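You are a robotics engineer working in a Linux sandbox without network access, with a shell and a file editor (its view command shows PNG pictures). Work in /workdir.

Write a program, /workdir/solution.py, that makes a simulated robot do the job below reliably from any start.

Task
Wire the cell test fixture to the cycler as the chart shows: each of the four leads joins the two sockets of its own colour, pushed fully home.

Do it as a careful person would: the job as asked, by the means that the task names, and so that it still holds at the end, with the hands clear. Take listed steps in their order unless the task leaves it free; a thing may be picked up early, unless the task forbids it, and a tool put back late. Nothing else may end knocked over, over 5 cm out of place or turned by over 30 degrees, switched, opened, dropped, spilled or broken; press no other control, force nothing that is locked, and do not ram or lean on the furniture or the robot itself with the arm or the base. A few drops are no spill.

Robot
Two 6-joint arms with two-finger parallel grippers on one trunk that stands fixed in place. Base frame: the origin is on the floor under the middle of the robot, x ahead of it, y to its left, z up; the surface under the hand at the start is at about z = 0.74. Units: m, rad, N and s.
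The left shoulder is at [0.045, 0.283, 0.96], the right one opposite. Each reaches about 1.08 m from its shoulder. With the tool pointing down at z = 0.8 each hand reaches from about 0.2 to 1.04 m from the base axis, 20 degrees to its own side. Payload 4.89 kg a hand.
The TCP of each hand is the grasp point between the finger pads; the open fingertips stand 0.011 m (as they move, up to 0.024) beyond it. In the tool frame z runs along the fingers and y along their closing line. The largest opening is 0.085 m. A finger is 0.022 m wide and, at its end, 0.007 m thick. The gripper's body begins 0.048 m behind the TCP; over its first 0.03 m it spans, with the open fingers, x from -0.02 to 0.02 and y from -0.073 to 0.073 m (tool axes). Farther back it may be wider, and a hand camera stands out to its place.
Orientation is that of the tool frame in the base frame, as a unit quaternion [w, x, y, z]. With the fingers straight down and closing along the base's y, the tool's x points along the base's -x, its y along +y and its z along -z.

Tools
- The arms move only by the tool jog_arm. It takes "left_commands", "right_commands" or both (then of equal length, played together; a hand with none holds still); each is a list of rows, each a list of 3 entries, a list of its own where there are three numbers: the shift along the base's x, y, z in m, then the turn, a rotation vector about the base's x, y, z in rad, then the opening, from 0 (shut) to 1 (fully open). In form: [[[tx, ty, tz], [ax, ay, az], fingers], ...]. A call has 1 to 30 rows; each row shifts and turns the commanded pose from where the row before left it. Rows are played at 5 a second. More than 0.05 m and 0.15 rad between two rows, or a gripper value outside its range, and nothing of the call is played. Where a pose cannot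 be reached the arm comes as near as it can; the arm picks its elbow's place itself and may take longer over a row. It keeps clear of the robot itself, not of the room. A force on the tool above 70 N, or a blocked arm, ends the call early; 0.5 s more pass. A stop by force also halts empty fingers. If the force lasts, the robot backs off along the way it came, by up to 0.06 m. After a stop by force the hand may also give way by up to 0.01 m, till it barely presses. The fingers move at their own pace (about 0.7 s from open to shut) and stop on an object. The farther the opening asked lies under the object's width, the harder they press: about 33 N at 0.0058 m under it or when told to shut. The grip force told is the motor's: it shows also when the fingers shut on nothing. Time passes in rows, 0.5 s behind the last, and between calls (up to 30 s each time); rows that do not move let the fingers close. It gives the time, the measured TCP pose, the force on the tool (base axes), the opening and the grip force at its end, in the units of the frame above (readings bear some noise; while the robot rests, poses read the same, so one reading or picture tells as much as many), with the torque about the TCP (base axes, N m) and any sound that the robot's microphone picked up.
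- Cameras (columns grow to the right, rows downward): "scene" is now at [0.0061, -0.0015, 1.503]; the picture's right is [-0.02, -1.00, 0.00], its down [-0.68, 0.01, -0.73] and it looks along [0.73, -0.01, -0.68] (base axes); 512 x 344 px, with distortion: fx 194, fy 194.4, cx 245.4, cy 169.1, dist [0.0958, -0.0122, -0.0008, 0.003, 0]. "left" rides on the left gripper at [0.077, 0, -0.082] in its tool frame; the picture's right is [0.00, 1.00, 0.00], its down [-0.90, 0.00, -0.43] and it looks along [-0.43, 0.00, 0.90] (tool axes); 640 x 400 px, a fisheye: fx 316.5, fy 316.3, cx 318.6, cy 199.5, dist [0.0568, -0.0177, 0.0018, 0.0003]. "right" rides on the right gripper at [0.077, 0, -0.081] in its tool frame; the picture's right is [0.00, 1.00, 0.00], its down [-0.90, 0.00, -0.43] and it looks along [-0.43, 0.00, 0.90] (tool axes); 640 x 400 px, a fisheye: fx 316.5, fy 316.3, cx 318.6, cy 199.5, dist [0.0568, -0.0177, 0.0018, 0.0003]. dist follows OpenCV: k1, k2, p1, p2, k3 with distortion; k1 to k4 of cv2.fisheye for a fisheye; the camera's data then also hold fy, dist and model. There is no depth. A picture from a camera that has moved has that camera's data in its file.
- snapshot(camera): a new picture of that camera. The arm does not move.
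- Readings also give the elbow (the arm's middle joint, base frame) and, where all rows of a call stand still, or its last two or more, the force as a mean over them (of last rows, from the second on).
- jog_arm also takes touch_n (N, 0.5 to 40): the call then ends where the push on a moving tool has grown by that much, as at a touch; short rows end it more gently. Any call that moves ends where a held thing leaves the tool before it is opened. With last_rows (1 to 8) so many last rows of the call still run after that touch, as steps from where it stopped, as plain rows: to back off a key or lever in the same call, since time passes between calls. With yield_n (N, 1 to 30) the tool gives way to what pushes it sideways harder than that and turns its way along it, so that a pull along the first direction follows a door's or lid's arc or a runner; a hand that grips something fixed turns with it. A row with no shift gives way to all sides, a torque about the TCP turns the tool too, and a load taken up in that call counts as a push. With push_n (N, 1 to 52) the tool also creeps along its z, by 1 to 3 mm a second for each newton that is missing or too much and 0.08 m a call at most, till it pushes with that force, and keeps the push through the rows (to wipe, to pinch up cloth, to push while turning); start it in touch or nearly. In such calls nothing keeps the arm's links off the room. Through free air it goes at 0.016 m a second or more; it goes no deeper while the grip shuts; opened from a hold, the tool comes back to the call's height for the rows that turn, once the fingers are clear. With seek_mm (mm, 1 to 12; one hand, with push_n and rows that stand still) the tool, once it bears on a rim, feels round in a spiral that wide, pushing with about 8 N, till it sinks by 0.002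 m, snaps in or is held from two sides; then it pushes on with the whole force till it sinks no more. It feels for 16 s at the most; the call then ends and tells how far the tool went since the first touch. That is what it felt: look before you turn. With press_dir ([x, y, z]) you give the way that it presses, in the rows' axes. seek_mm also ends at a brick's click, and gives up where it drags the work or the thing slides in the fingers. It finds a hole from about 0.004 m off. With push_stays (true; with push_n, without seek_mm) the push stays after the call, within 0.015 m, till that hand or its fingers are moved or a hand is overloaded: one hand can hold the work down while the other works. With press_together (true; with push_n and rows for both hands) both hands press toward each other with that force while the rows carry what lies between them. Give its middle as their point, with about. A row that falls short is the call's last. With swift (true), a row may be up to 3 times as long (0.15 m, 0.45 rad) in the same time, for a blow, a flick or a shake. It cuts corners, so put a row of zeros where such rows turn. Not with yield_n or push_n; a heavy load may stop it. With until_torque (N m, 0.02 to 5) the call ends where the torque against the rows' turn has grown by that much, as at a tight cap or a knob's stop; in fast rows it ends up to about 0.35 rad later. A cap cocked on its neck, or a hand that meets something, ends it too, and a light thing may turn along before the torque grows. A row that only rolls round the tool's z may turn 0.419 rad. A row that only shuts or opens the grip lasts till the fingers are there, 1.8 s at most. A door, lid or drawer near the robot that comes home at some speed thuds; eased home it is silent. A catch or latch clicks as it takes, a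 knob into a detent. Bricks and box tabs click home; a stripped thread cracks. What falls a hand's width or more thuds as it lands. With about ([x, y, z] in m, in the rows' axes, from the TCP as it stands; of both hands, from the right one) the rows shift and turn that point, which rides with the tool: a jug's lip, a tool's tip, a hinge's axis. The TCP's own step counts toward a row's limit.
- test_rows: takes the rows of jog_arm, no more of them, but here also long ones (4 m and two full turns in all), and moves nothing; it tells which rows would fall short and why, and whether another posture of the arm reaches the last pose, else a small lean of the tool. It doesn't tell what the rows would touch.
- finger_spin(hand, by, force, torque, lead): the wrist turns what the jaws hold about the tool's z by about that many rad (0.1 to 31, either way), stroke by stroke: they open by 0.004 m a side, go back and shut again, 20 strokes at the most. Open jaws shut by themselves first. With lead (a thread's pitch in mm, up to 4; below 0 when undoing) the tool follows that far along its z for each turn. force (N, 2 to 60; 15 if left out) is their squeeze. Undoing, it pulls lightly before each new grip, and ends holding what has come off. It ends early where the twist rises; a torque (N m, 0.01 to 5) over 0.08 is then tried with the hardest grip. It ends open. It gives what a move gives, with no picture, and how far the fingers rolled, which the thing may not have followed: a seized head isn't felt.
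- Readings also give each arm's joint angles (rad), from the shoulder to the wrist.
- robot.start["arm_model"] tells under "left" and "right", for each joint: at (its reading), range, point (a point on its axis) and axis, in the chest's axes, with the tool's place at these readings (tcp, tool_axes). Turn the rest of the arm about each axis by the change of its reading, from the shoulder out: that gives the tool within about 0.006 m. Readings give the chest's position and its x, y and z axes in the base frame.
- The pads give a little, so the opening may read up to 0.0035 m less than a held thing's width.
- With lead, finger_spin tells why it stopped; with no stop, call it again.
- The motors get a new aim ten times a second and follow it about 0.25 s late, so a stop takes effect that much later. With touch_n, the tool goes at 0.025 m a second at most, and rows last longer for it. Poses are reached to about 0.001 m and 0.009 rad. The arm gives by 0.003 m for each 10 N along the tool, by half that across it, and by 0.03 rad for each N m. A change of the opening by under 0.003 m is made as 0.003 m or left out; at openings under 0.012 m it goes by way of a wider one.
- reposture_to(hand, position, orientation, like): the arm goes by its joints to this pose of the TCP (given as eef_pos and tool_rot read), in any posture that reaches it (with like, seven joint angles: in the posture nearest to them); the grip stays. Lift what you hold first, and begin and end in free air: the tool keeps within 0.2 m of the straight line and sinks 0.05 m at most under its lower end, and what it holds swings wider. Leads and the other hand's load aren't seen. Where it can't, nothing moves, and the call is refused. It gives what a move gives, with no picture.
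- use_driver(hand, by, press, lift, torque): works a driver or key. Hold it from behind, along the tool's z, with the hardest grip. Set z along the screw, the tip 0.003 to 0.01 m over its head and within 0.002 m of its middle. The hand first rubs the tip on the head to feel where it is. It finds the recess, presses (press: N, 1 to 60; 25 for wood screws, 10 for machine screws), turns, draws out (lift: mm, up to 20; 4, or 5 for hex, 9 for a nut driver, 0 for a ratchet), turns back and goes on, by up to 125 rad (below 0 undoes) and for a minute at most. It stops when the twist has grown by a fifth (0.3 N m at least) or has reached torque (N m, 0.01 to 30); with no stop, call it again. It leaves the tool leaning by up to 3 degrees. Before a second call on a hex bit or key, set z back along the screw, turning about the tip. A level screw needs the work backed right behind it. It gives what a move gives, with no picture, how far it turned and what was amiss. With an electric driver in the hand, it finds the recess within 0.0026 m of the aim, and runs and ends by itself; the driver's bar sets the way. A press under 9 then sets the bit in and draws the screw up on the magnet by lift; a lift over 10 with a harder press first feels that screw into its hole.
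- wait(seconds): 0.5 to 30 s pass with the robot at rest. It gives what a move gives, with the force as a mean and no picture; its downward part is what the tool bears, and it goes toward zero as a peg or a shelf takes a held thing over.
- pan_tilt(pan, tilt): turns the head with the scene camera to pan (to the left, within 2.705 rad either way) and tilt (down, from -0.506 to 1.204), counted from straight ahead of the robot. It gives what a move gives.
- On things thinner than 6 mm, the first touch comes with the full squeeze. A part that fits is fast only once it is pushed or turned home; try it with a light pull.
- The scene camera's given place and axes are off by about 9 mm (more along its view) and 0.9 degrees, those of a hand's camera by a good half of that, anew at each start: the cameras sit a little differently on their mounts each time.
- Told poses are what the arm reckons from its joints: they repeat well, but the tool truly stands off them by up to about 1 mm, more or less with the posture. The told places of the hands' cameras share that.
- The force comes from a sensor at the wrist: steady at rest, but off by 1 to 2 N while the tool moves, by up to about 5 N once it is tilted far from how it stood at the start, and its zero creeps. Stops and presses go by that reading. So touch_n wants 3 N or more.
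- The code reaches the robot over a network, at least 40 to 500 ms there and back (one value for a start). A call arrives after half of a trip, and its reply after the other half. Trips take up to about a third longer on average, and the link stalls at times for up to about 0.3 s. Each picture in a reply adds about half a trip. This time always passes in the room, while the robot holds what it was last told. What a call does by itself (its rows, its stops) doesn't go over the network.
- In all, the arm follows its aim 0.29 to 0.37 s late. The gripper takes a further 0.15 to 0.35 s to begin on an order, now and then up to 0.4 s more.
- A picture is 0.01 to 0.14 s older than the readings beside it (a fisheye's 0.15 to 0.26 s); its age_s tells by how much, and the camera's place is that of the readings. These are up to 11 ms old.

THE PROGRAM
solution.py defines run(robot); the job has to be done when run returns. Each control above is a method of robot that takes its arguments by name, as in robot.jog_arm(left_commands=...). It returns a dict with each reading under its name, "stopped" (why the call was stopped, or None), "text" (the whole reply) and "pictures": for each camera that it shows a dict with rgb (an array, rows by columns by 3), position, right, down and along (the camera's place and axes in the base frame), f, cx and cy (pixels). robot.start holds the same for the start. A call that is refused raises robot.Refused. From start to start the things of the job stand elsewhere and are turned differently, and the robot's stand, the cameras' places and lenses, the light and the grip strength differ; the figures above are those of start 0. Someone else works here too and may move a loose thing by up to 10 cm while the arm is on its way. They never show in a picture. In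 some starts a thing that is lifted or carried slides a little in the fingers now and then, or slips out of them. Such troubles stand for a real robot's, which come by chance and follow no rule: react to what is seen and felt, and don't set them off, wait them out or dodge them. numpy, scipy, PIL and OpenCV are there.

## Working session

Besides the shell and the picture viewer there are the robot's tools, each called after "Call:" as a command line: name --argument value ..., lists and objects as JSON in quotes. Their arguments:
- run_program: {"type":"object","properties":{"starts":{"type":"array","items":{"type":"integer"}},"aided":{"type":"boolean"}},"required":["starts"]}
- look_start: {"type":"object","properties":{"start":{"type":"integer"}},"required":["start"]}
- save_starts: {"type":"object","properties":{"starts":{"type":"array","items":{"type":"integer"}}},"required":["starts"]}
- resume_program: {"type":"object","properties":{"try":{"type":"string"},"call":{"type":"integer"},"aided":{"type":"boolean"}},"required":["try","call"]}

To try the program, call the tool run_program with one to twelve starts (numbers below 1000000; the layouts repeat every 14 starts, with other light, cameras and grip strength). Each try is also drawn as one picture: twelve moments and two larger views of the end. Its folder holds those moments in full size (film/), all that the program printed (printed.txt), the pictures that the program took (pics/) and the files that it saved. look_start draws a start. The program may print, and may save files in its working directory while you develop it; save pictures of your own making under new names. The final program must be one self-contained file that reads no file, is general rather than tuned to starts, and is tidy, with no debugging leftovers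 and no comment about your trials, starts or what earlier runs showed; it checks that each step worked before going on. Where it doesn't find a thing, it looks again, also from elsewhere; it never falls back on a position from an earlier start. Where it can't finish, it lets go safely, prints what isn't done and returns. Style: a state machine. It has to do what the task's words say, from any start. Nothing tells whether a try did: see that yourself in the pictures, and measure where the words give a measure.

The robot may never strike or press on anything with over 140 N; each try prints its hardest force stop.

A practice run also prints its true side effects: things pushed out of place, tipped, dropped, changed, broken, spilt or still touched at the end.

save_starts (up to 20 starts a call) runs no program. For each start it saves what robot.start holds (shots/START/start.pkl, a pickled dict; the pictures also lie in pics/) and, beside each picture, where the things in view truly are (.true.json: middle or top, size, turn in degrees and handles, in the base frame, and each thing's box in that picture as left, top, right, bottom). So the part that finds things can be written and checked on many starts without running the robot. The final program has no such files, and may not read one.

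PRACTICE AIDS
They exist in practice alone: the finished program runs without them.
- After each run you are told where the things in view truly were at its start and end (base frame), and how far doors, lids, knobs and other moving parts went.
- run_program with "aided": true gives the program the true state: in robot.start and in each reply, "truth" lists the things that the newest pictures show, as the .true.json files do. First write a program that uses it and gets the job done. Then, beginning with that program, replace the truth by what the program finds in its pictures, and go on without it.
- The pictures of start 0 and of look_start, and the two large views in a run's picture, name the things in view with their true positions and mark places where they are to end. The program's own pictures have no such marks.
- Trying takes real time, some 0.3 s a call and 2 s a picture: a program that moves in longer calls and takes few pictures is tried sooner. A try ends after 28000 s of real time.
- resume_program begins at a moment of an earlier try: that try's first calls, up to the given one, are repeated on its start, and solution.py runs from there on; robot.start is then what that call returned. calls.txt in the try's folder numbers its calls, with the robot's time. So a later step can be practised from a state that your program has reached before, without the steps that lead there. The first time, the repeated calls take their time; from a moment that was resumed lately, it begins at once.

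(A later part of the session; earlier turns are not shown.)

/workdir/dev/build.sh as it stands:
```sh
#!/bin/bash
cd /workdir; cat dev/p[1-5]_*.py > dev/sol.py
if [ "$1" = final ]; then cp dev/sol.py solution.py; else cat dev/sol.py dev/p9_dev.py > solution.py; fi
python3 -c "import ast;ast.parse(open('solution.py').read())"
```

```bash
cd /workdir; cat dev/p4_motion.py dev/p9_dev.py
```

```text
# ---------------------------------------------------------------- the arms

MAX_GAP = 0.085
WIDE, AJAR, SHUT = MAX_GAP, 0.028, 0.0
CAMERA_AT, CAMERA_ALONG = np.array([0.077, 0.0, -0.082]), np.array([-0.43, 0.0, 0.903])

# The hand with its fingers ajar, as slices in tool axes: (z, x from, x to, half width in y).
HAND_SLICES = ((0.0243, -0.011, 0.011, 0.021), (0.017, -0.011, 0.011, 0.028), (0.002, -0.011, 0.011, 0.028),
               (-0.012, -0.015, 0.015, 0.028), (-0.022, -0.016, 0.016, 0.047), (-0.035, -0.02, 0.02, 0.053),
               (-0.048, -0.02, 0.02, 0.06), (-0.063, -0.02, 0.02, 0.069), (-0.08, -0.02, 0.02, 0.069),
               (-0.095, -0.04, 0.04, 0.042), (-0.083, -0.058, -0.02, 0.02), (-0.082, 0.06, 0.09, 0.017),
               (-0.1, 0.04, 0.1, 0.017))
HAND_POINTS = np.array([[x, y, z] for z, first, last, half in HAND_SLICES
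                        for x in np.linspace(first, last, 4) for y in np.linspace(-half, half, 9)])


def looking_at(target, yaw, tilt, distance):
    """The tool's pose that puts a target in the middle of the hand's picture."""
    axes = attitude(yaw, tilt)
    return Pose(target - axes @ (CAMERA_AT + distance * CAMERA_ALONG), axes)


class Arm:
    """One arm with its gripper and camera."""

    def __init__(self, robot, hand):
        self.robot, self.hand = robot, hand
        self.reading = robot.start
        self.opening = WIDE
        self.mount = np.zeros(6)
        self.parked = False
        model = robot.start["arm_model"][hand]
        points, axes = np.array(model["point"]), np.array(model["axis"])
        lateral = axes[1]
        self.base = points[0] + np.array(robot.start["chest position"])
        self.offset = (points[6] - points[0]) @ lateral
        self.links = sum(np.linalg.norm(np.cross(points[b] - points[a], lateral)) for a, b in ((1, 3), (3, 4)))
        self.wrist, self.flange = abs((points[6] - points[5]) @ axes[5]), abs((model["tcp"] - points[5]) @ axes[6])

    @property
    def pose(self):
        w, x, y, z = self.reading[f"{self.hand}_tool_rot"]
        return Pose(self.reading[f"{self.hand}_eef_pos"], Rotation.from_quat([x, y, z, w]).as_matrix())

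    @property
    def gap(self):
        return self.reading[f"{self.hand}_finger_gap"]

    @property
    def force(self):
        return np.array(self.reading[f"{self.hand}_force"])

    @property
    def torque(self):
        return np.array(self.reading[f"{self.hand}_torque"])

    def spare_reach(self, pose):
        """How much farther the arm could stretch at a pose; negative if it is out of reach."""
        wrist = pose.position - self.flange * pose.axes[:, 2] - self.base
        swing = np.arctan2(wrist[1], wrist[0]) - np.arcsin(self.offset / np.hypot(wrist[0], wrist[1]))
        if abs(wrap(pose.yaw - swing)) > 2.8:
            return -1.0
        lateral = heading(swing + np.pi / 2)
        link = np.cross(pose.axes[:, 2], lateral)
        return self.links - np.linalg.norm(np.cross(wrist - self.wrist * link / np.linalg.norm(link), lateral))

    def reaches(self, pose):
        return self.spare_reach(pose) > 0.012

    def jog(self, rows, **options):
        """Plays rows; whether they ran to their end."""
        self.parked = False
        for first in range(0, len(rows), 30):
            self.reading = self.robot.jog_arm(**{f"{self.hand}_commands": rows[first:first + 30]}, **options)
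            if self.reading["stopped"]:
                return False
        return True

    def rows(self, shift=np.zeros(3), rotation=np.zeros(3), step=0.04):
        count = max(1, int(np.ceil(max(np.linalg.norm(shift) / step, np.linalg.norm(rotation) / 0.12))))
        return [[(shift / count).tolist(), (rotation / count).tolist(), self.opening / MAX_GAP]] * count

    def move(self, *poses, step=0.04, **options):
        """Goes straight from pose to pose and settles; whether it came to the last one."""
        rows, here = [], self.pose
        for pose in poses:
            legs = [pose]
            yaws = [wrap(end.yaw + 0.4 * SIDE[self.hand]) for end in (here, pose)]
            if abs(yaws[1] - yaws[0]) > 2.5:
                legs.insert(0, Pose((here.position + pose.position) / 2, turn((yaws[1] - yaws[0]) / 2 * UP) @ here.axes))
            for leg in legs:
                rows += self.rows(leg.position - here.position, Rotation.from_matrix(leg.axes @ here.axes.T).as_rotvec(), step)
                here = leg
        return self.jog(rows + self.rows(), **options) and np.linalg.norm(self.pose.position - here.position) < 0.008

    def travel(self, pose, height):
        """Goes to a pose, crossing the bench no lower than a height."""
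        here = self.pose
        way = [here.at_height(height)] if here.position[2] < height - 0.005 else []
        way += [pose.at_height(height)] if pose.position[2] < height - 0.005 else []
        return self.move(*way, pose)

    def set_fingers(self, opening):
        self.opening = opening
        self.jog(self.rows())

    def look(self):
        return View(self.robot.snapshot(camera=self.hand)["pictures"][self.hand], self.mount)


# ---------------------------------------------------------------- planning

GRIP_ALONG, GRIP_TILT = -0.0075, np.radians(11)
USUAL_GRIP = Grip([-0.0075, 0.0, 0.022], GRIP_TILT)
HOVER = 0.065
CLEAN = 0.02


class Grasp:
    """A way to take a plug; it is direct if the plug can then go straight into a socket."""

    def __init__(self, plug, bench_z, along=GRIP_ALONG, twist=0.0, tilt=GRIP_TILT, lean=0.0):
        self.plug, self.along, self.twist, self.tilt, self.lean = plug, along, twist, tilt, lean
        axes = attitude(plug.yaw + twist, tilt, lean)
        half = AJAR / 2 + FINGER_END
        drop = FINGER_HALF * abs(axes[2, 0]) + half * abs(axes[2, 1]) - FINGER_TIP * axes[2, 2]
        z = bench_z + drop + 0.001
        point = plug.point(along)
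        self.pose = Pose(point + axes[:, 2] * (z - point[2]) / axes[2, 2], axes)
        self.direct = abs(twist) < 1.0 and lean == 0.0 and along == GRIP_ALONG
        self.cost = (0.0 if self.direct else 4.0) + 2.5 * abs(np.sin(twist)) + (abs(twist) > 1.0) \
            + 3.0 * abs(tilt - GRIP_TILT) + 6.0 * abs(lean) + 60.0 * abs(along - GRIP_ALONG)
        self.cluttered, self.landing, self.retreat = False, self.pose, 0.0

    def slid(self, distance):
        """The grasp's pose, moved along the plug toward its pin."""
        return self.pose.shifted(distance * heading(self.plug.yaw))

    @property
    def grip(self):
        point = self.pose.axes.T @ (self.plug.point(self.along) - self.pose.position)
        return Grip(point - self.along * attitude(0.0, self.tilt)[0], self.tilt)


def clutter(view, plug, along):
    """The share of the mat that is covered where the fingers close on a plug."""
    points, a, b = plane_grid(plug.point(along) - 0.003 * UP, heading(plug.yaw), heading(plug.yaw + np.pi / 2), 0.021, 0.001)
    own = np.vstack([BODY, RELIEF]) @ turn(plug.yaw * UP).T + plug.middle
    clear_of_plug = outside(view.project(points).reshape(-1, 2), hull(view.project(own))).reshape(a.shape) > 1.5
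    zone = (abs(a) <= FINGER_HALF + 0.001) & (abs(b) > BODY_HALF + 0.002) & clear_of_plug
    return float((view.sample(view.maps["mat"], points)[zone] < 0.5).mean())


def plan_grasp(bench, arm, view, plug, others, tries):
    """The cheapest grasp of a plug that this arm reaches and that keeps clear of everything, or None.

    Where a cord crosses the plug, the fingers land on free mat ahead or behind and comb the cord away;
    a cord over the pin is shed by drawing the plug back before it is lifted. Each further try lands elsewhere.
    """
    def has_room(pose):
        if not (arm.reaches(pose) and arm.reaches(pose.shifted(HOVER * UP))):
            return False
        points = pose.place(HAND_POINTS)
        loose = [segment_gap(points, other.point(RELIEF_END), other.point(BODY_FRONT)).min() for other in others]
        return bench.fixed_gap(points) > 0.004 and min(loose, default=1.0) > 0.008

    twists = np.radians([0, 10, -10, 20, -20, 30, -30])
    grasps = [Grasp(plug, bench.z, along, twist, tilt, lean) for along in (GRIP_ALONG, -0.019, 0.004)
              for twist in np.r_[twists, wrap(twists + np.pi)]
              for tilt in (GRIP_TILT, np.radians(6), np.radians(18)) for lean in np.radians([0, 8, -8, 16, -16])]
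    grasp = next((grasp for grasp in sorted(grasps, key=lambda grasp: grasp.cost) if has_room(grasp.pose)), None)
    if grasp is None:
        return None
    slide = 0.0
    grasp.cluttered = clutter(view, plug, grasp.along) > CLEAN
    if grasp.cluttered:
        slides = [0.0] + [slide for slide in np.arange(-0.04, 0.061, 0.01) if abs(slide) > 0.005 and has_room(grasp.slid(slide))]
        slides.sort(key=lambda slide: clutter(view, plug, grasp.along + slide) + max(0.6 * slide, -1.5 * slide))
        slide = slides[2 * tries % len(slides)]
        grasp.landing = grasp.slid(slide)
        grasp.cost += 3.0
    if (slide < 0 or clutter(view, plug, 0.018) > CLEAN) and has_room(grasp.slid(-0.035)) \
            and bench.housing_gap(plug.point(RELIEF_END - 0.05)) > 0:
        grasp.retreat = 0.035
    return grasp


def plan_resting_place(bench, view, grasp, carrier, taker):
    """The tool's pose that lays a plug on free mat, where the taker can grasp it directly; None if there is none."""
    plug = grasp.plug
    free = np.maximum(view.maps["mat"], 0.7 * view.maps[plug.colour])
    middle = np.mean([panel.middle for panel in bench.panels.values()], axis=0)
    best, best_cost = None, np.inf
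    for back, side in itertools.product(np.arange(0.09, 0.25, 0.015), np.arange(-0.24, 0.241, 0.02)):
        place = np.array([middle[0] - back, middle[1] + side, plug.middle[2]])
        for yaw in {plug.yaw + grasp.twist - np.pi * (abs(grasp.twist) > 1.0), *np.radians([-75, -40, 0, 40, 75])}:
            swing = wrap(yaw - plug.yaw - grasp.twist + np.pi * (abs(grasp.twist) > 1.0))
            cost = 10.0 * np.linalg.norm(place - plug.middle) + 0.4 * abs(swing)
            if cost > best_cost or np.linalg.norm(place - plug.middle) < 0.035:
                continue
            rotation = turn(swing * UP)
            pose = Pose(place + rotation @ (grasp.pose.position - plug.middle), rotation @ grasp.pose.axes)
            again = Grasp(Plug(plug.colour, place, yaw, 1.0), bench.z).pose
            if min(carrier.spare_reach(pose), taker.spare_reach(again)) < 0.03:
                continue
            if min(bench.fixed_gap(end.place(HAND_POINTS)) for end in (pose, again)) < 0.015:
                continue
            points, _, _ = plane_grid(place, heading(yaw), heading(yaw + np.pi / 2), 0.034, 0.002)
            cost += 30.0 * (1.0 - view.sample(free, points).mean())
            if cost < best_cost:
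                best, best_cost = pose, cost
    return best


# ---- dev layer
import pickle, time, traceback
class _Rec:
    def __init__(s,r): s._r=r; s.start=r.start; s.Refused=r.Refused; s.log=[('start',{},dict(r.start))]
    def __getattr__(s,n):
        f=getattr(s._r,n)
        def g(**k):
            r=f(**k); q=dict(r)
            q['pictures']={c:{**p,'rgb':cv2.imencode('.png',p['rgb'])[1].tobytes()} for c,p in r['pictures'].items()}
            s.log.append((n,k,q))
            if n=='jog_arm':
                h='left' if 'left_commands' in k else 'right'
                o={a:(round(b,1) if not isinstance(b,list) else '') for a,b in k.items() if 'commands' not in a}
                extra=[l[:150] for l in r['text'].split('\n') if l.split(':')[0] not in r and not l.startswith('stopped')]
                if o or r['stopped'] or extra: print('    #%d %.0fs'%(len(s.log)-1,r['clock']),h[0],o,r[h+'_eef_pos'],r[h+'_force'],*([r[h+'_torque'],'tilt %.1f'%np.degrees(np.arcsin(Rotation.from_quat(np.roll(r[h+'_tool_rot'],-1)).as_matrix()[0,2]))] if 'push_n' in k else []),r[h+'_finger_gap'],(r['stopped'] or '').replace('the force on the tool changed by as much as was asked','touch').split(';')[0][11:90],*extra)
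            return r
        return g
def run(robot):
    rec=_Rec(robot); job=Job(rec); state=job.survey; np.set_printoptions(suppress=True,precision=1)
    try:
        while state:
            n=state.__name__; state=state(); info=''
            if n=='survey' and job.bench: info=[(p.middle*1000,round(np.degrees(p.yaw),2)) for p in job.bench.panels.values()]
            if n in('choose','approach') and job.grasp:
                g=job.grasp; info='%s %s->%s at %s yaw %.0f sc %.2f | along %.0f twist %.0f tilt %.0f lean %.0f cost %.1f clut %d land %.0f retreat %.0f'%(g.plug.colour,job.arm.hand,job.target,g.plug.middle[:2]*1000,np.degrees(g.plug.yaw),g.plug.score,g.along*1000,*np.degrees([g.twist,g.tilt,g.lean]),g.cost,g.cluttered,1000*(g.landing.position-g.pose.position)@heading(g.plug.yaw),1000*g.retreat)
            if n in('take','aim') and job.grip: info='grip %s tilt %.1f gap %.1f'%(job.grip.middle*1000,np.degrees(job.grip.tilt),job.arm.gap*1000)
            if n=='aim' and getattr(job,'hole',None) is not None: info+=' hole %s'%((job.hole-job.panel.socket(job.colour))*1000)
            if n in('enter','push'): info='depth %.1f'%(1000*job.depth_in()) if job.unloaded else ''
            if n=='check': info='%s %s out %s'%(job.colour,job.target,job.out and round(1000*job.out,1))
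            print('  [%s #%d]'%(n,len(rec.log)-1),info)
    except Exception: traceback.print_exc(); print(traceback.format_exc())
    finally: pickle.dump(rec.log,open('log.pkl','wb'))
```

```bash
cd /workdir; cat dev/p1_vision.py dev/p2_calib.py
```

```text
"""Wire the cell test fixture to the cycler: four leads, each between the two sockets of its colour."""
import collections
import itertools

import cv2
import numpy as np
from scipy.optimize import least_squares
from scipy.spatial.transform import Rotation

COLOURS = ("red", "black", "blue", "yellow")
HANDS = ("left", "right")
SIDE = {"left": 1.0, "right": -1.0}
UP = np.array([0.0, 0.0, 1.0])
BENCH_Z = 0.74

# A banana plug, along its axis from its middle (m): strain relief, square body, pin.
RELIEF_END, BODY_REAR, BODY_FRONT, PIN_TIP = -0.0326, -0.0222, 0.0125, 0.0295
BODY_HALF, BODY_ROUNDING, PIN_RADIUS = 0.00645, 0.0019, 0.002

# A panel holds a level row of four coloured discs, each round a hole.
SOCKET_PITCH, SOCKET_HEIGHT, DISC_RADIUS = 0.05, 0.046, 0.011

# An envelope that holds either housing, from the middle of its socket row and from the bench.
HOUSING_INNER, HOUSING_OUTER, HOUSING_HEIGHT = 0.11, 0.19, 0.103

MAT_RGB = np.array([100.0, 180.0, 143.0])


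def heading(yaw):
    return np.array([np.cos(yaw), np.sin(yaw), 0.0])


def wrap(angle):
    return (angle + np.pi) % (2 * np.pi) - np.pi


def ramp(value, low, high):
    return np.clip((value - low) / (high - low), 0.0, 1.0)


def turn(vector):
    return Rotation.from_rotvec(vector).as_matrix()


# ---------------------------------------------------------------- pictures

class View:
    """One picture of a hand's fisheye camera, with its geometry and colour maps."""

    def __init__(self, picture, mount=np.zeros(6)):
        axes = np.array([picture["right"], picture["down"], picture["along"]], float).T
        u, _, vt = np.linalg.svd(axes)
        self.told = (np.array(picture["position"], float), u @ vt)
        self.focal = np.array([picture["f"], picture["fy"]])
        self.centre = np.array([picture["cx"], picture["cy"]])
        self.dist = np.array(picture["dist"], float)
        self.set_mount(mount)
        self.rgb = self.balance(np.asarray(picture["rgb"], np.float32))
        self.maps = self.colour_maps(self.rgb)

    def set_mount(self, mount):
        """Corrects the told pose by a shift and a turn, both in the camera's own axes."""
        position, axes = self.told
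        self.position = position + axes @ mount[:3]
        self.axes = axes @ turn(mount[3:])

    @staticmethod
    def balance(rgb):
        """Evens out brightness and colour cast by the bench mat."""
        r, g, b = rgb[..., 0], rgb[..., 1], rgb[..., 2]
        mat = (g > 1.3 * r) & (g > 1.08 * b) & (g > 70)
        if mat.sum() < 2000:
            return rgb
        return (rgb * (MAT_RGB / np.median(rgb[mat], axis=0))).astype(np.float32)

    @staticmethod
    def colour_maps(rgb):
        smooth = cv2.GaussianBlur(rgb, (0, 0), 0.6)
        r, g, b = smooth[..., 0], smooth[..., 1], smooth[..., 2]
        top = np.maximum(np.maximum(r, g), b)
        spread = top - np.minimum(np.minimum(r, g), b)
        scale = top + 15.0
        return {
            "red": ramp((r - np.maximum(g, b)) / scale, 0.05, 0.35),
            "yellow": (ramp((np.minimum(r, g) - b) / scale, 0.03, 0.2)
                       * ramp(r / (g + 1), 0.7, 0.88) * ramp(g / (r + 1), 0.5, 0.7)),
            "blue": ramp((b - g) / scale, 0.03, 0.2) * ramp((b - r) / scale, 0.25, 0.45),
            "black": ramp(top, 115.0, 75.0) * ramp(spread, 42.0, 20.0),
            "grey": ramp(spread / scale, 0.3, 0.16) * ramp(top, 60.0, 95.0),
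            "mat": ramp((g - r) / scale, 0.16, 0.3) * ramp((g - b) / scale, 0.0, 0.1) * ramp(top, 30.0, 55.0),
        }

    def distort(self, angle):
        square = angle * angle
        k = self.dist
        return 1 + square * (k[0] + square * (k[1] + square * (k[2] + square * k[3])))

    def project(self, points):
        local = (np.asarray(points, float) - self.position) @ self.axes
        radius = np.hypot(local[..., 0], local[..., 1]) + 1e-12
        angle = np.arctan2(radius, local[..., 2])
        return self.centre + self.focal * local[..., :2] * (angle * self.distort(angle) / radius)[..., None]

    def ray(self, pixels):
        flat = (np.asarray(pixels, float) - self.centre) / self.focal
        radius = np.hypot(flat[..., 0], flat[..., 1]) + 1e-12
        angle = radius
        for _ in range(8):
            angle = radius / self.distort(angle)
        local = np.concatenate([flat * (np.sin(angle) / radius)[..., None], np.cos(angle)[..., None]], -1)
        return local @ self.axes.T

    def on_plane(self, pixels, point, normal):
        rays = self.ray(pixels)
        return self.position + rays * (((point - self.position) @ normal) / (rays @ normal))[..., None]

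    def sample(self, image, points):
        """Values of an image where the points appear; zero outside the picture."""
        pixels = self.project(points).astype(np.float32)
        grid = pixels.reshape(-1, pixels.shape[-2], 2)
        values = cv2.remap(image, grid, None, cv2.INTER_LINEAR, borderValue=0)
        return values.reshape(pixels.shape[:-1] + image.shape[2:])


# ---------------------------------------------------------------- sockets

class Panel:
    """A row of four sockets; yaw is the direction in which a plug goes in."""

    def __init__(self, middle, yaw, order):
        self.middle, self.yaw, self.order = np.array(middle, float), yaw, tuple(order)

    @property
    def inward(self):
        return heading(self.yaw)

    @property
    def across(self):
        return heading(self.yaw + np.pi / 2)

    def slot(self, index):
        return self.middle + (index - 1.5) * SOCKET_PITCH * self.across

    def socket(self, colour):
        return self.slot(self.order.index(colour))

    def circle(self, centre, radius, count=24):
        angles = np.arange(count) * 2 * np.pi / count
        return centre + radius * (np.cos(angles)[:, None] * self.across + np.sin(angles)[:, None] * UP)


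def disc_scores(view, panel, centre):
    """How much a place looks like a disc of each colour on a grey panel."""
    inside, outside = panel.circle(centre, 0.62 * DISC_RADIUS), panel.circle(centre, 1.3 * DISC_RADIUS)
    surround = view.sample(view.maps["grey"], outside).mean()
    return np.array([view.sample(view.maps[colour], inside).mean() for colour in COLOURS]) * surround


def find_panels(view):
    """All socket rows in a picture as (score, panel), best first."""
    level = np.array([0.0, 0.0, BENCH_Z + SOCKET_HEIGHT])
    blobs = []
    for colour in ("red", "yellow", "blue"):
        count, _, stats, centres = cv2.connectedComponentsWithStats((view.maps[colour] > 0.5).astype(np.uint8))
        for area, pixel in zip(stats[1:, cv2.CC_STAT_AREA], centres[1:]):
            if area < 15 or view.ray(pixel)[2] > -0.1:
                continue
            place = view.on_plane(pixel, level, UP)
            full = np.pi * (DISC_RADIUS * view.focal[0] / np.linalg.norm(place - view.position)) ** 2
            if 0.2 * full < area < 1.8 * full:
                blobs.append((colour, place))
    rows = []
    for (colour_a, a), (colour_b, b) in itertools.combinations(blobs, 2):
        if b[1] < a[1]:
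            a, b = b, a
        steps = np.linalg.norm(b - a) / SOCKET_PITCH
        count = int(round(steps))
        yaw = np.arctan2(b[1] - a[1], b[0] - a[0]) - np.pi / 2
        if colour_a == colour_b or not 1 <= count <= 3 or abs(steps / count - 1) > 0.15 or abs(yaw) > 0.7:
            continue
        for first in range(4 - count):
            places = [a + (b - a) * (index - first) / count for index in range(4)]
            panel = Panel(np.mean(places, axis=0), yaw, COLOURS)
            table = np.array([disc_scores(view, panel, place) for place in places])
            order = max(itertools.permutations(range(4)), key=lambda o: table[range(4), o].sum())
            panel.order = tuple(COLOURS[index] for index in order)
            rows.append((table[range(4), order].mean(), panel))
    found = []
    for score, panel in sorted(rows, key=lambda row: -row[0]):
        if score > 0.8 and all(np.linalg.norm(panel.middle - other.middle) > 0.15 for _, other in found):
            found.append((score, panel))
    return found


def plane_grid(centre, first, second, half, step):
    """Points of a square patch; columns run along first, rows along second."""
    ticks = np.arange(-round(half / step), round(half / step) + 1) * step
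    a, b = np.meshgrid(ticks, ticks)
    return centre + a[..., None] * first + b[..., None] * second, a, b


def disc_pixel(view, panel, colour):
    """Where the middle of a socket's disc appears, or None if the disc is not seen whole."""
    centre = panel.socket(colour)
    for _ in range(6):
        points, a, b = plane_grid(centre, panel.across, UP, 0.0145, 0.0005)
        weight = view.sample(view.maps[colour], points) * (np.hypot(a, b) < 0.0145)
        if weight.sum() < 300:
            return None
        weight = np.maximum(weight, np.hypot(a, b) < 0.005)
        centre = (points * weight[..., None]).sum((0, 1)) / weight.sum()
    whole = view.sample(view.maps[colour], panel.circle(centre, 0.7 * DISC_RADIUS)).mean() > 0.85
    framed = view.sample(view.maps["grey"], panel.circle(centre, 1.3 * DISC_RADIUS)).mean() > 0.85
    return view.project(centre) if whole and framed else None


def calibrate(views, panel):
    """Fits the camera's mount and the panel's place to views of the sockets from several sides.

    Returns (mount, panel), or None if too few sockets were seen or they disagree.
    """
    sightings = []
    for view in views:
        near = [row for _, row in find_panels(view) if np.linalg.norm(row.middle - panel.middle) < 0.03]
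        for colour in COLOURS:
            pixel = disc_pixel(view, near[0] if near else panel, colour)
            if pixel is not None:
                sightings.append((view, colour, pixel))
    if len(sightings) < 12:
        return None
    spread = np.array([0.004] * 3 + [0.008] * 3)

    def misfit(x):
        row = Panel(x[6:9], x[9], panel.order)
        for view in views:
            view.set_mount(x[:6])
        errors = [(view.project(row.socket(colour)) - pixel) / 0.5 for view, colour, pixel in sightings]
        return np.concatenate(errors + [x[:6] / spread, [(x[8] - BENCH_Z - SOCKET_HEIGHT) / 0.002]])

    fit = least_squares(misfit, np.r_[np.zeros(6), panel.middle, panel.yaw], x_scale=0.01, loss="soft_l1", f_scale=2.0)
    if np.median(np.abs(misfit(fit.x))) > 2.5:
        return None
    return fit.x[:6], Panel(fit.x[6:9], fit.x[9], panel.order)


# ---------------------------------------------------------------- plugs on the bench

def section(along, radius, count=12):
    angles = (np.arange(count) + 0.5) * 2 * np.pi / count
    return np.c_[np.full(count, along), radius * np.cos(angles), radius * np.sin(angles)]


def rounded_box(low, high, radius):
    """Points whose convex hull is a box with rounded edges."""
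    outward = np.array([step for step in itertools.product((0, 1), repeat=3) if any(step)], float)
    outward /= np.linalg.norm(outward, axis=1)[:, None]
    middle, half = (np.array(high) + low) / 2, (np.array(high) - low) / 2
    return np.vstack([middle + signs * (half - radius + radius * outward) for signs in itertools.product((-1, 1), repeat=3)])


BODY = rounded_box([BODY_REAR, -BODY_HALF, -BODY_HALF], [BODY_FRONT, BODY_HALF, BODY_HALF], BODY_ROUNDING)
RIBBED_END = rounded_box([BODY_REAR, -0.0066, -0.0066], [-0.017, 0.0066, 0.0066], BODY_ROUNDING)
FRONT_END = rounded_box([0.004, -BODY_HALF, -BODY_HALF], [BODY_FRONT, BODY_HALF, BODY_HALF], BODY_ROUNDING)
RELIEF = np.vstack([section(RELIEF_END, 0.0028), section(RELIEF_END + 0.0007, 0.0032), section(BODY_REAR, 0.0046)])
CORD = np.vstack([section(RELIEF_END - 0.01, 0.0028), section(RELIEF_END, 0.0028)])
PIN = np.vstack([section(BODY_FRONT, PIN_RADIUS), section(PIN_TIP, PIN_RADIUS)])


class Plug:
    """A plug lying on the bench; yaw is the direction of its pin."""

    def __init__(self, colour, middle, yaw, score):
        self.colour, self.middle, self.yaw, self.score = colour, middle, yaw, score

    def point(self, along):
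        return self.middle + along * heading(self.yaw)


def outline(shape, corners):
    """Soft mask of the convex hull of points given in pixels."""
    mask = np.zeros(shape, np.uint8)
    hull = cv2.convexHull(np.round(corners * 16).astype(np.int32))
    cv2.fillConvexPoly(mask, hull, 1, cv2.LINE_8, 4)
    return mask


def plug_template(yaw, slant, step):
    """Weights on the colour map and on the grey map for a plug seen from a slanted direction."""
    size = 2 * int(0.042 / step) + 1

    def draw(part):
        points = part @ turn(yaw * UP).T
        return outline((size, size), (points[:, :2] - points[:, 2:] * slant) / step + size // 2)

    body, relief, pin = draw(BODY), draw(RELIEF), draw(PIN)
    solid = body | relief
    rim = cv2.dilate(body, np.ones((2 * int(0.003 / step) + 1,) * 2, np.uint8)) & ~solid & 1
    pin &= ~solid & 1
    on_colour = solid / solid.sum() - 0.8 * rim / rim.sum() - 0.15 * pin / max(pin.sum(), 1)
    return on_colour.astype(np.float32), (0.25 * pin / max(pin.sum(), 1)).astype(np.float32)


def fit_plug(view, colour, seed, yaws, reach, step):
    """The best place and direction for a plug near the seed."""
    ray = seed - view.position
    points, _, _ = plane_grid(seed, heading(0), heading(np.pi / 2), int(0.042 / step) * step + reach, step)
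    coloured, grey = view.sample(view.maps[colour], points), view.sample(view.maps["grey"], points)
    best = Plug(colour, seed, 0.0, -np.inf)
    for yaw in yaws:
        on_colour, on_grey = plug_template(yaw, ray[:2] / ray[2], step)
        scores = cv2.matchTemplate(coloured, on_colour, cv2.TM_CCORR) + cv2.matchTemplate(grey, on_grey, cv2.TM_CCORR)
        _, score, _, (column, row) = cv2.minMaxLoc(scores)
        if score > best.score:
            shift = np.array([column - len(scores) // 2, row - len(scores) // 2, 0]) * step
            best = Plug(colour, seed + shift, wrap(yaw), score)
    return best


def segment_gap(points, start, end):
    """Distance from each point to a line segment."""
    span = end - start
    share = np.clip((points - start) @ span / (span @ span), 0.0, 1.0)
    return np.linalg.norm(points - start - share[..., None] * span, axis=-1)


class Bench:
    """The work surface, the two panels (by the hand that serves each) and the plugs already seated."""

    def __init__(self, panels):
        self.panels = panels
        self.z = np.mean([panel.middle[2] for panel in panels.values()]) - SOCKET_HEIGHT
        self.seated = set()

    def open_sockets(self, colour):
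        return [hand for hand in HANDS if (hand, colour) not in self.seated]

    def depth(self, points):
        """How far points lie in front of the panels."""
        return np.min([(panel.middle - points) @ panel.inward for panel in self.panels.values()], axis=0)

    def housing_gap(self, points):
        """Distance from each point to the nearer of the two housings; negative inside."""
        gaps = []
        for hand, panel in self.panels.items():
            offset = points - panel.middle
            outward = SIDE[hand] * (offset @ panel.across)
            sides = np.stack([-(offset @ panel.inward), outward - HOUSING_OUTER, -HOUSING_INNER - outward,
                              points[..., 2] - self.z - HOUSING_HEIGHT], -1)
            gaps.append(np.linalg.norm(np.maximum(sides, 0), axis=-1) + np.minimum(sides.max(-1), 0))
        return np.min(gaps, axis=0)

    def fixed_gap(self, points):
        """Distance from the points to the housings and the seated plugs."""
        gap = self.housing_gap(points).min()
        for hand, colour in self.seated:
            socket, inward = self.panels[hand].socket(colour), self.panels[hand].inward
            gap = min(gap, segment_gap(points, socket, socket - 0.045 * inward).min() - 0.007)
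        return gap

    def is_seated_plug(self, view, plug):
        """Whether what seems to lie on the bench is a seated plug in the line of sight."""
        panels = [self.panels[hand] for hand, colour in self.seated if colour == plug.colour]
        bodies = [panel.socket(plug.colour) - 0.016 * panel.inward for panel in panels]
        return any(segment_gap(body, view.position, plug.middle) < 0.016 for body in bodies)

    def find_plugs(self, view, colour, centre, half):
        """Loose plugs of a colour that lie on the mat within a square round the centre, best first."""
        step = 0.001
        points, _, _ = plane_grid(np.r_[centre[:2], self.z + BODY_HALF], heading(0), heading(np.pi / 2), half, step)
        coloured = (view.sample(view.maps[colour], points) > 0.5).astype(np.uint8)
        near_mat = cv2.blur(view.sample(view.maps["mat"], points), (41, 41))
        coloured = cv2.morphologyEx(coloured, cv2.MORPH_CLOSE, np.ones((3, 3), np.uint8))
        thickness = cv2.distanceTransform(coloured, cv2.DIST_L2, 5) * step
        thick = (thickness > 0.0035) & (near_mat > 0.3)
        seeds, strength = points[thick], thickness[thick]
        keep = (self.housing_gap(seeds) > 0.002) & (self.depth(seeds) > -0.04)
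        plugs = []
        while keep.any() and len(plugs) < 16:
            seed = seeds[np.argmax(strength * keep)]
            keep &= np.linalg.norm(seeds - seed, axis=1) > 0.02
            plug = fit_plug(view, colour, seed, np.radians(np.arange(0, 360, 10)), 0.02, step)
            if plug.score > 0.6:
                plug = fit_plug(view, colour, plug.middle, plug.yaw + np.radians(np.arange(-8, 9, 1.6)), 0.003, step / 2)
            plugs.append(plug)
        found = []
        for plug in sorted(plugs, key=lambda plug: -plug.score):
            body = plug.point(-0.0035)
            if plug.score < 0.7 or self.is_seated_plug(view, plug):
                continue
            if all(segment_gap(body, other.point(RELIEF_END - 0.01), other.point(PIN_TIP)) > 0.009 for other in found):
                sides, _, across = plane_grid(body, heading(plug.yaw), heading(plug.yaw + np.pi / 2), 0.02, 0.002)
                beside = view.sample(view.maps["mat"], sides)
                if min(beside[across > 0.009].mean(), beside[across < -0.009].mean()) > 0.12:
                    found.append(plug)
        return found[:len(self.open_sockets(colour))]
```

```bash
cd /workdir; cat dev/p3_held.py; cat dev/lg.py; ls -la --time-style=full-iso runs | tail -8; ls -la --time-style=full-iso runs/011_start0 runs/011_start9
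```

```text
# ---------------------------------------------------------------- the plug in the fingers

FINGER_TIP, FINGER_HALF, FINGER_END = 0.0243, 0.011, 0.007


def attitude(yaw, tilt, lean=0.0):
    """Tool axes with the fingers down, tilted so that they point toward yaw, and leant sideways."""
    return turn(yaw * UP) @ turn([lean, 0.0, 0.0]) @ turn([0.0, -tilt, 0.0]) @ np.diag([-1.0, 1.0, -1.0])


class Pose:
    def __init__(self, position, axes):
        self.position, self.axes = np.array(position, float), axes

    def shifted(self, shift):
        return Pose(self.position + shift, self.axes)

    def at_height(self, z):
        return Pose([self.position[0], self.position[1], z], self.axes)

    def place(self, points):
        return self.position + np.asarray(points) @ self.axes.T

    @property
    def yaw(self):
        return np.arctan2(-self.axes[1, 0], -self.axes[0, 0])


class Grip:
    """How a plug sits in the hand: its middle in tool axes, and the tool's tilt when the plug is level."""

    def __init__(self, middle, tilt):
        self.middle, self.tilt = np.array(middle, float), tilt

    def plug_pose(self, tool):
        return Pose(tool.place(self.middle), tool.axes @ attitude(0.0, self.tilt).T)

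    def tip(self, tool):
        return self.plug_pose(tool).place([PIN_TIP, 0.0, 0.0])

    def tool_pose(self, tip, yaw):
        """The tool's pose that holds the plug level, pointing toward yaw, with its tip at a place."""
        axes = attitude(yaw, self.tilt)
        return Pose(tip - PIN_TIP * heading(yaw) - axes @ self.middle, axes)


def hull(pixels):
    return pixels[cv2.convexHull(pixels.astype(np.float32), returnPoints=False)[:, 0]]


def hull_edges(corners):
    """Start points, spans and outward normals of a convex outline."""
    spans = np.roll(corners, -1, axis=0) - corners
    normals = np.c_[spans[:, 1], -spans[:, 0]] / (np.linalg.norm(spans, axis=1)[:, None] + 1e-9)
    return corners, spans, normals * np.sign(((corners - corners.mean(0)) * normals).sum(1))[:, None]


def outside(pixels, corners):
    """Signed distance of pixels from a convex outline."""
    starts, _, normals = hull_edges(corners)
    return ((pixels[:, None] - starts) * normals).sum(-1).max(1)


def lookalikes(view, colour, panel, tool, gap):
    """The outlines of what could be mistaken for a plug before its socket: the socket's disc, and for black the fingers."""
    outlines = [hull(view.project(panel.circle(panel.socket(colour), DISC_RADIUS)))]
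    for side in (-1, 1) if colour == "black" else ():
        corners = itertools.product((-FINGER_HALF, FINGER_HALF), (side * gap / 2, side * (gap / 2 + 0.03)), (FINGER_TIP, -0.03))
        outlines.append(hull(view.project(tool.place(list(corners)))))
    return outlines


def plug_edges(view, colour, plug, hidden):
    """Points of the picture on the edge of a plug, searched across the outline that its pose predicts."""
    body, relief, rear, front, cord, pin = [hull(view.project(plug.place(part))) for part in (BODY, RELIEF, RIBBED_END, FRONT_END, CORD, PIN)]
    pixels, normals = [], []
    for own, other in ((rear, relief), (front, relief), (relief, body)):
        for start, span, normal in zip(*hull_edges(own)):
            count = max(1, int(np.linalg.norm(span)))
            points = start + (np.arange(count)[:, None] + 0.5) / count * span
            probes = points + 2.5 * normal
            free = (outside(points, other) > 0.3) & (outside(points, body) > -0.4) \
                & np.all([outside(probes, part) > 0.8 for part in [other, cord, pin] + hidden], axis=0)
            pixels += list(points[free])
            normals += [normal] * int(free.sum())
    if not pixels:
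        return np.zeros((0, 2))
    pixels, normals = np.array(pixels), np.array(normals)
    offsets = np.arange(-3.0, 3.01, 0.25)
    lines = (pixels[:, None] + offsets[:, None] * normals[:, None]).astype(np.float32)
    profiles = cv2.remap(view.rgb, lines, None, cv2.INTER_LINEAR)
    own_colour = cv2.remap(view.maps[colour], lines, None, cv2.INTER_LINEAR)
    inner, outer = profiles[:, :3].mean(1), profiles[:, -3:].mean(1)
    contrast = inner - outer
    share = ((profiles - outer[:, None]) * contrast[:, None]).sum(-1) / ((contrast ** 2).sum(-1)[:, None] + 1e-6)
    found = offsets[0] - 0.125 + 0.25 * np.clip(share, 0.0, 1.0).sum(1)
    good = (np.linalg.norm(contrast, axis=1) > 25) & (own_colour[:, :3].mean(1) > 0.5)
    return (pixels + found[:, None] * normals)[good]


def outline_misfit(view, plug, edges):
    parts = [hull(view.project(plug.place(part))) for part in (BODY, RIBBED_END, RELIEF)]
    return np.min([outside(edges, part) for part in parts], axis=0)


class Window:
    """The part of a picture round a plug, for comparing guessed outlines with a colour map."""

    def __init__(self, view, colour, plug, hidden):
        self.view = view
        self.corner = np.maximum(np.round(view.project(plug.position)) - [40, 110], 0).astype(int)
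        column, row = self.corner
        seen = view.maps[colour][row:row + 220, column:column + 81]
        self.weights = 2 * seen - 1
        for part in hidden:
            self.weights[cv2.dilate(outline(seen.shape, part - self.corner), np.ones((3, 3), np.uint8)) > 0] = 0

    def mask(self, plug):
        parts = [self.view.project(plug.place(part)) - self.corner for part in (BODY, RELIEF)]
        return outline(self.weights.shape, parts[0]) | outline(self.weights.shape, parts[1])

    def score(self, plug):
        """Coloured pixels inside the outline and other ones just outside it both count for the guess."""
        mask = self.mask(plug)
        rim = cv2.dilate(mask, np.ones((7, 7), np.uint8)) - mask
        return float((self.weights * mask).sum() + (np.minimum(-self.weights, 0) * rim).sum())

    def filling(self, plug):
        mask = self.mask(plug)
        return float((self.weights * mask).sum() / max(((self.weights != 0) * mask).sum(), 1))


def fit_outline(view, colour, place, start, spread, hidden):
    """Tunes the parameters of a plug's pose to the edges seen, within their spread round zero; None if too few are seen."""
    x = np.array(start, float)
    for _ in range(3):
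        edges = plug_edges(view, colour, place(x), hidden)
        if len(edges) < 15:
            return None

        def misfit(x):
            errors = outline_misfit(view, place(x), edges)
            return np.r_[errors / (1 + 4 * errors ** 2) ** 0.25 * np.sqrt(15 / len(edges)), x / spread]

        x = least_squares(misfit, x, x_scale=spread).x
    return x


def fit_grip(view, colour, tool, guess, hidden):
    """Measures how the plug sits in the fingers; None if no plug of that colour is seen there."""
    window = Window(view, colour, guess.plug_pose(tool), hidden)
    sight = guess.middle - tool.axes.T @ (view.position - tool.position)
    sight = np.array([sight[0], 0.0, sight[2]]) / np.hypot(sight[0], sight[2])
    directions = np.array([[sight[2], 0.0, -sight[0]], [0.0, 1.0, 0.0], sight])

    def grip(x):
        return Grip(guess.middle + x[:3] @ directions, guess.tilt + x[3])

    def place(x):
        return grip(x).plug_pose(tool)

    trials = np.array(list(itertools.product(np.arange(-0.012, 0.0121, 0.00075), [0.0], (-0.012, -0.006, 0.0, 0.006),
                                             np.radians(np.arange(-30, 31, 3)))))
    start = max(trials, key=lambda x: window.score(place(x)) - 200 * abs(x[3]) - 8000 * abs(x[2]))
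    x = fit_outline(view, colour, place, start, np.array([0.01, 0.002, 0.006, 0.2]), hidden)
    if x is not None and abs(x[2]) < 0.004 and abs(x[3]) < 0.1:
        # Distance and pitch are hard to tell apart from behind, so small changes in them are not trusted.
        x = fit_outline(view, colour, place, x, np.array([0.01, 0.002, 0.0006, 0.035]), hidden)
    return grip(x) if x is not None and window.filling(place(x)) > 0.5 else None


def find_hole(view, panel, colour):
    """The middle of a socket's hole on its panel: a dark spot in a bright ring on the disc. None if not seen."""
    step, reach, size = 0.0002, 0.004, 0.006
    points, _, _ = plane_grid(panel.socket(colour), panel.across, UP, reach + size, step)
    patch = view.sample(view.rgb, points)
    _, a, b = plane_grid(np.zeros(3), panel.across, UP, size, step)
    radius = np.hypot(a, b)
    zones = [(radius > low) & (radius < high) for low, high in ((-1.0, 0.0017), (0.0024, 0.0034), (0.0043, size))]
    spot, ring, disc = [cv2.filter2D(patch, -1, (zone / zone.sum()).astype(np.float32)) for zone in zones]
    dull = {"red": 1, "yellow": 2, "blue": 0, "black": 1}[colour]
    score = ring[..., dull] - disc[..., dull] + ring.mean(-1) - spot.mean(-1)
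    inner = slice(round(size / step), -round(size / step))
    _, best, _, (column, row) = cv2.minMaxLoc(score[inner, inner])
    return points[inner, inner][row, column] if best > 25 else None


def standing_out(view, panel, colour, hidden):
    """How far a plug in its socket stands out from home; None if no plug is seen there."""
    def place(x):
        middle = panel.socket(colour) - (BODY_FRONT + x[0]) * panel.inward + x[1] * panel.across
        return Pose(middle, turn(panel.yaw * UP))

    window = Window(view, colour, place([0.0, 0.0]), hidden)
    start = max(itertools.product(np.arange(-0.003, 0.018, 0.0005), np.arange(-0.002, 0.0021, 0.0005)),
                key=lambda x: window.score(place(x)))
    if window.filling(place(start)) < 0.5:
        return None
    x = fit_outline(view, colour, place, start, np.array([0.05, 0.005]), hidden)
    return start[0] if x is None else x[0]
import pickle,re,sys,types
sys.path.insert(0,'/workdir/dev')
from sol import *
np.set_printoptions(suppress=True,precision=1,linewidth=170)
class Log:
    def __init__(s,name):
        s.name=name; s.log=pickle.load(open(f'/workdir/runs/{name}/log.pkl','rb')); s.text=open(f'/workdir/runs/{name}/printed.txt').read()
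        s.mount={}; s.panels={}
        for h in HANDS:
            idx=[i for i,(n,k,r) in enumerate(s.log) if n=='snapshot' and k['camera']==h][:6]
            vs=[View(s.pic(i)) for i in idx]
            p=max([p for _,p in find_panels(vs[0])],key=lambda p:SIDE[h]*p.middle[1])
            s.mount[h],s.panels[h]=calibrate(vs[1:],p)
        s.bench=Bench(s.panels)
    def hand(s,i): return s.log[i][1]['camera']
    def pic(s,i):
        p=dict(s.log[i][2]['pictures'][s.hand(i)]); p['rgb']=cv2.imdecode(np.frombuffer(p['rgb'],np.uint8),1); return p
    def view(s,i): return View(s.pic(i),s.mount[s.hand(i)])
    def reading(s,i):
        while 'clock' not in s.log[i][2]: i-=1
        return s.log[i][2]
    def tool(s,i,h=None):
        h=h or s.hand(i); r=s.reading(i); w,x,y,z=r[h+'_tool_rot']
        return Pose(r[h+'_eef_pos'],Rotation.from_quat([x,y,z,w]).as_matrix()),r[h+'_finger_gap']
    def snaps(s,state):
        "(snapshot index, colour, target, grip at take) for snapshots made in a state"
        out=[];prev=0;col=tg=grip=None
        for m in re.finditer(r'\[(\w+) #(\d+)\] ?(.*)',s.text):
            n,i,info=m.group(1),int(m.group(2)),m.group(3)
            if n=='choose' and info: col=info.split()[0]; tg=info.split()[1].split('>')[1]
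            if n=='take' and info.startswith('grip'):
                g=re.match(r'grip \[(.*?)\] tilt ([-\d.]+)',info); grip=Grip(np.array(g.group(1).split(),float)/1000,np.radians(float(g.group(2))))
            if n==state: out+=[(j,col,tg,grip) for j in range(prev+1,i+1) if s.log[j][0]=='snapshot']
            prev=i
        return out
def zoom(view,box,sc,polys=(),pts=(),label='',gamma=0.8):
    x0,y0,x1,y1=box; im=cv2.resize(np.clip(255*(view.rgb[y0:y1,x0:x1]/255)**gamma,0,255).astype(np.uint8),None,fx=sc,fy=sc,interpolation=cv2.INTER_CUBIC)
    T=lambda p:np.round(((np.array(p)-[x0,y0]+.5)*sc-.5)*16).astype(np.int32)
    for p,c in polys: cv2.polylines(im,[T(p)],True,c,1,cv2.LINE_AA,4)
    for p,c in pts:
        for q in T(p): cv2.circle(im,tuple(int(a) for a in q),16,c,-1,cv2.LINE_AA,4)
    cv2.putText(im,label,(2,12),0,0.42,(255,255,0),1); return im
def sheet(ims,cols,out='/workdir/view/a.png'):
    ims=list(ims)
    while len(ims)%cols: ims.append(ims[0]*0)
    cv2.imwrite(out,np.vstack([np.hstack(ims[i:i+cols]) for i in range(0,len(ims),cols)])[...,::-1])
drwxr-xr-x  4 agent agent 4096 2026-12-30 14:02:33.751956855 +0000 006_start3
drwxr-xr-x  4 agent agent 4096 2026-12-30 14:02:30.843956733 +0000 006_start9
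drwxr-xr-x  4 agent agent 4096 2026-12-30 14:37:26.324045117 +0000 007_start0
drwxr-xr-x  4 agent agent 4096 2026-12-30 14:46:06.168067043 +0000 008_start0
drwxr-xr-x  4 agent agent 4096 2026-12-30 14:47:08.676069679 +0000 009_start0
drwxr-xr-x  4 agent agent 4096 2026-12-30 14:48:55.948074204 +0000 010_start0
drwxr-xr-x  4 agent agent 4096 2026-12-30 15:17:25.664146317 +0000 011_start0
drwxr-xr-x  4 agent agent 4096 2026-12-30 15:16:39.672144377 +0000 011_start9
runs/011_start0:
total 23496
drwxr-xr-x  4 agent agent     4096 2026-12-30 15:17:25.664146317 +0000 .
drwxr-xr-x 16 agent agent     4096 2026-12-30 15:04:31.952113683 +0000 ..
-rw-r--r--  1 agent agent     4282 1970-01-01 00:00:00.000000000 +0000 calls.txt
drwxr-xr-x  2 agent agent     4096 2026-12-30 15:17:25.644146316 +0000 film
-rw-r--r--  1 agent agent  1542369 1970-01-01 00:00:00.000000000 +0000 film.png
-rw-r--r--  1 agent agent 22409500 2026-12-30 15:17:13.644145810 +0000 log.pkl
drwxr-xr-x  2 agent agent     4096 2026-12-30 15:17:11.522719578 +0000 pics
-rw-r--r--  1 agent agent    13588 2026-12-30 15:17:13.635731989 +0000 printed.txt
-rw-r--r--  1 agent agent    59004 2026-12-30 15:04:31.960016287 +0000 solution.py

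runs/011_start9:
total 23812
drwxr-xr-x  4 agent agent     4096 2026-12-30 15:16:39.672144377 +0000 .
drwxr-xr-x 16 agent agent     4096 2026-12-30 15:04:31.952113683 +0000 ..
-rw-r--r--  1 agent agent     4504 1970-01-01 00:00:00.000000000 +0000 calls.txt
drwxr-xr-x  2 agent agent     4096 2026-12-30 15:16:39.652144376 +0000 film
-rw-r--r--  1 agent agent  1496302 1970-01-01 00:00:00.000000000 +0000 film.png
-rw-r--r--  1 agent agent 22778666 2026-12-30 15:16:28.704143914 +0000 log.pkl
drwxr-xr-x  2 agent agent     4096 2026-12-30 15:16:26.332864486 +0000 pics
-rw-r--r--  1 agent agent    14047 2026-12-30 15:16:28.694290465 +0000 printed.txt
-rw-r--r--  1 agent agent    59004 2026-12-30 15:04:31.936010870 +0000 solution.py
```

```bash
cd /workdir; dev/build.sh
```

```text
(no output)
```

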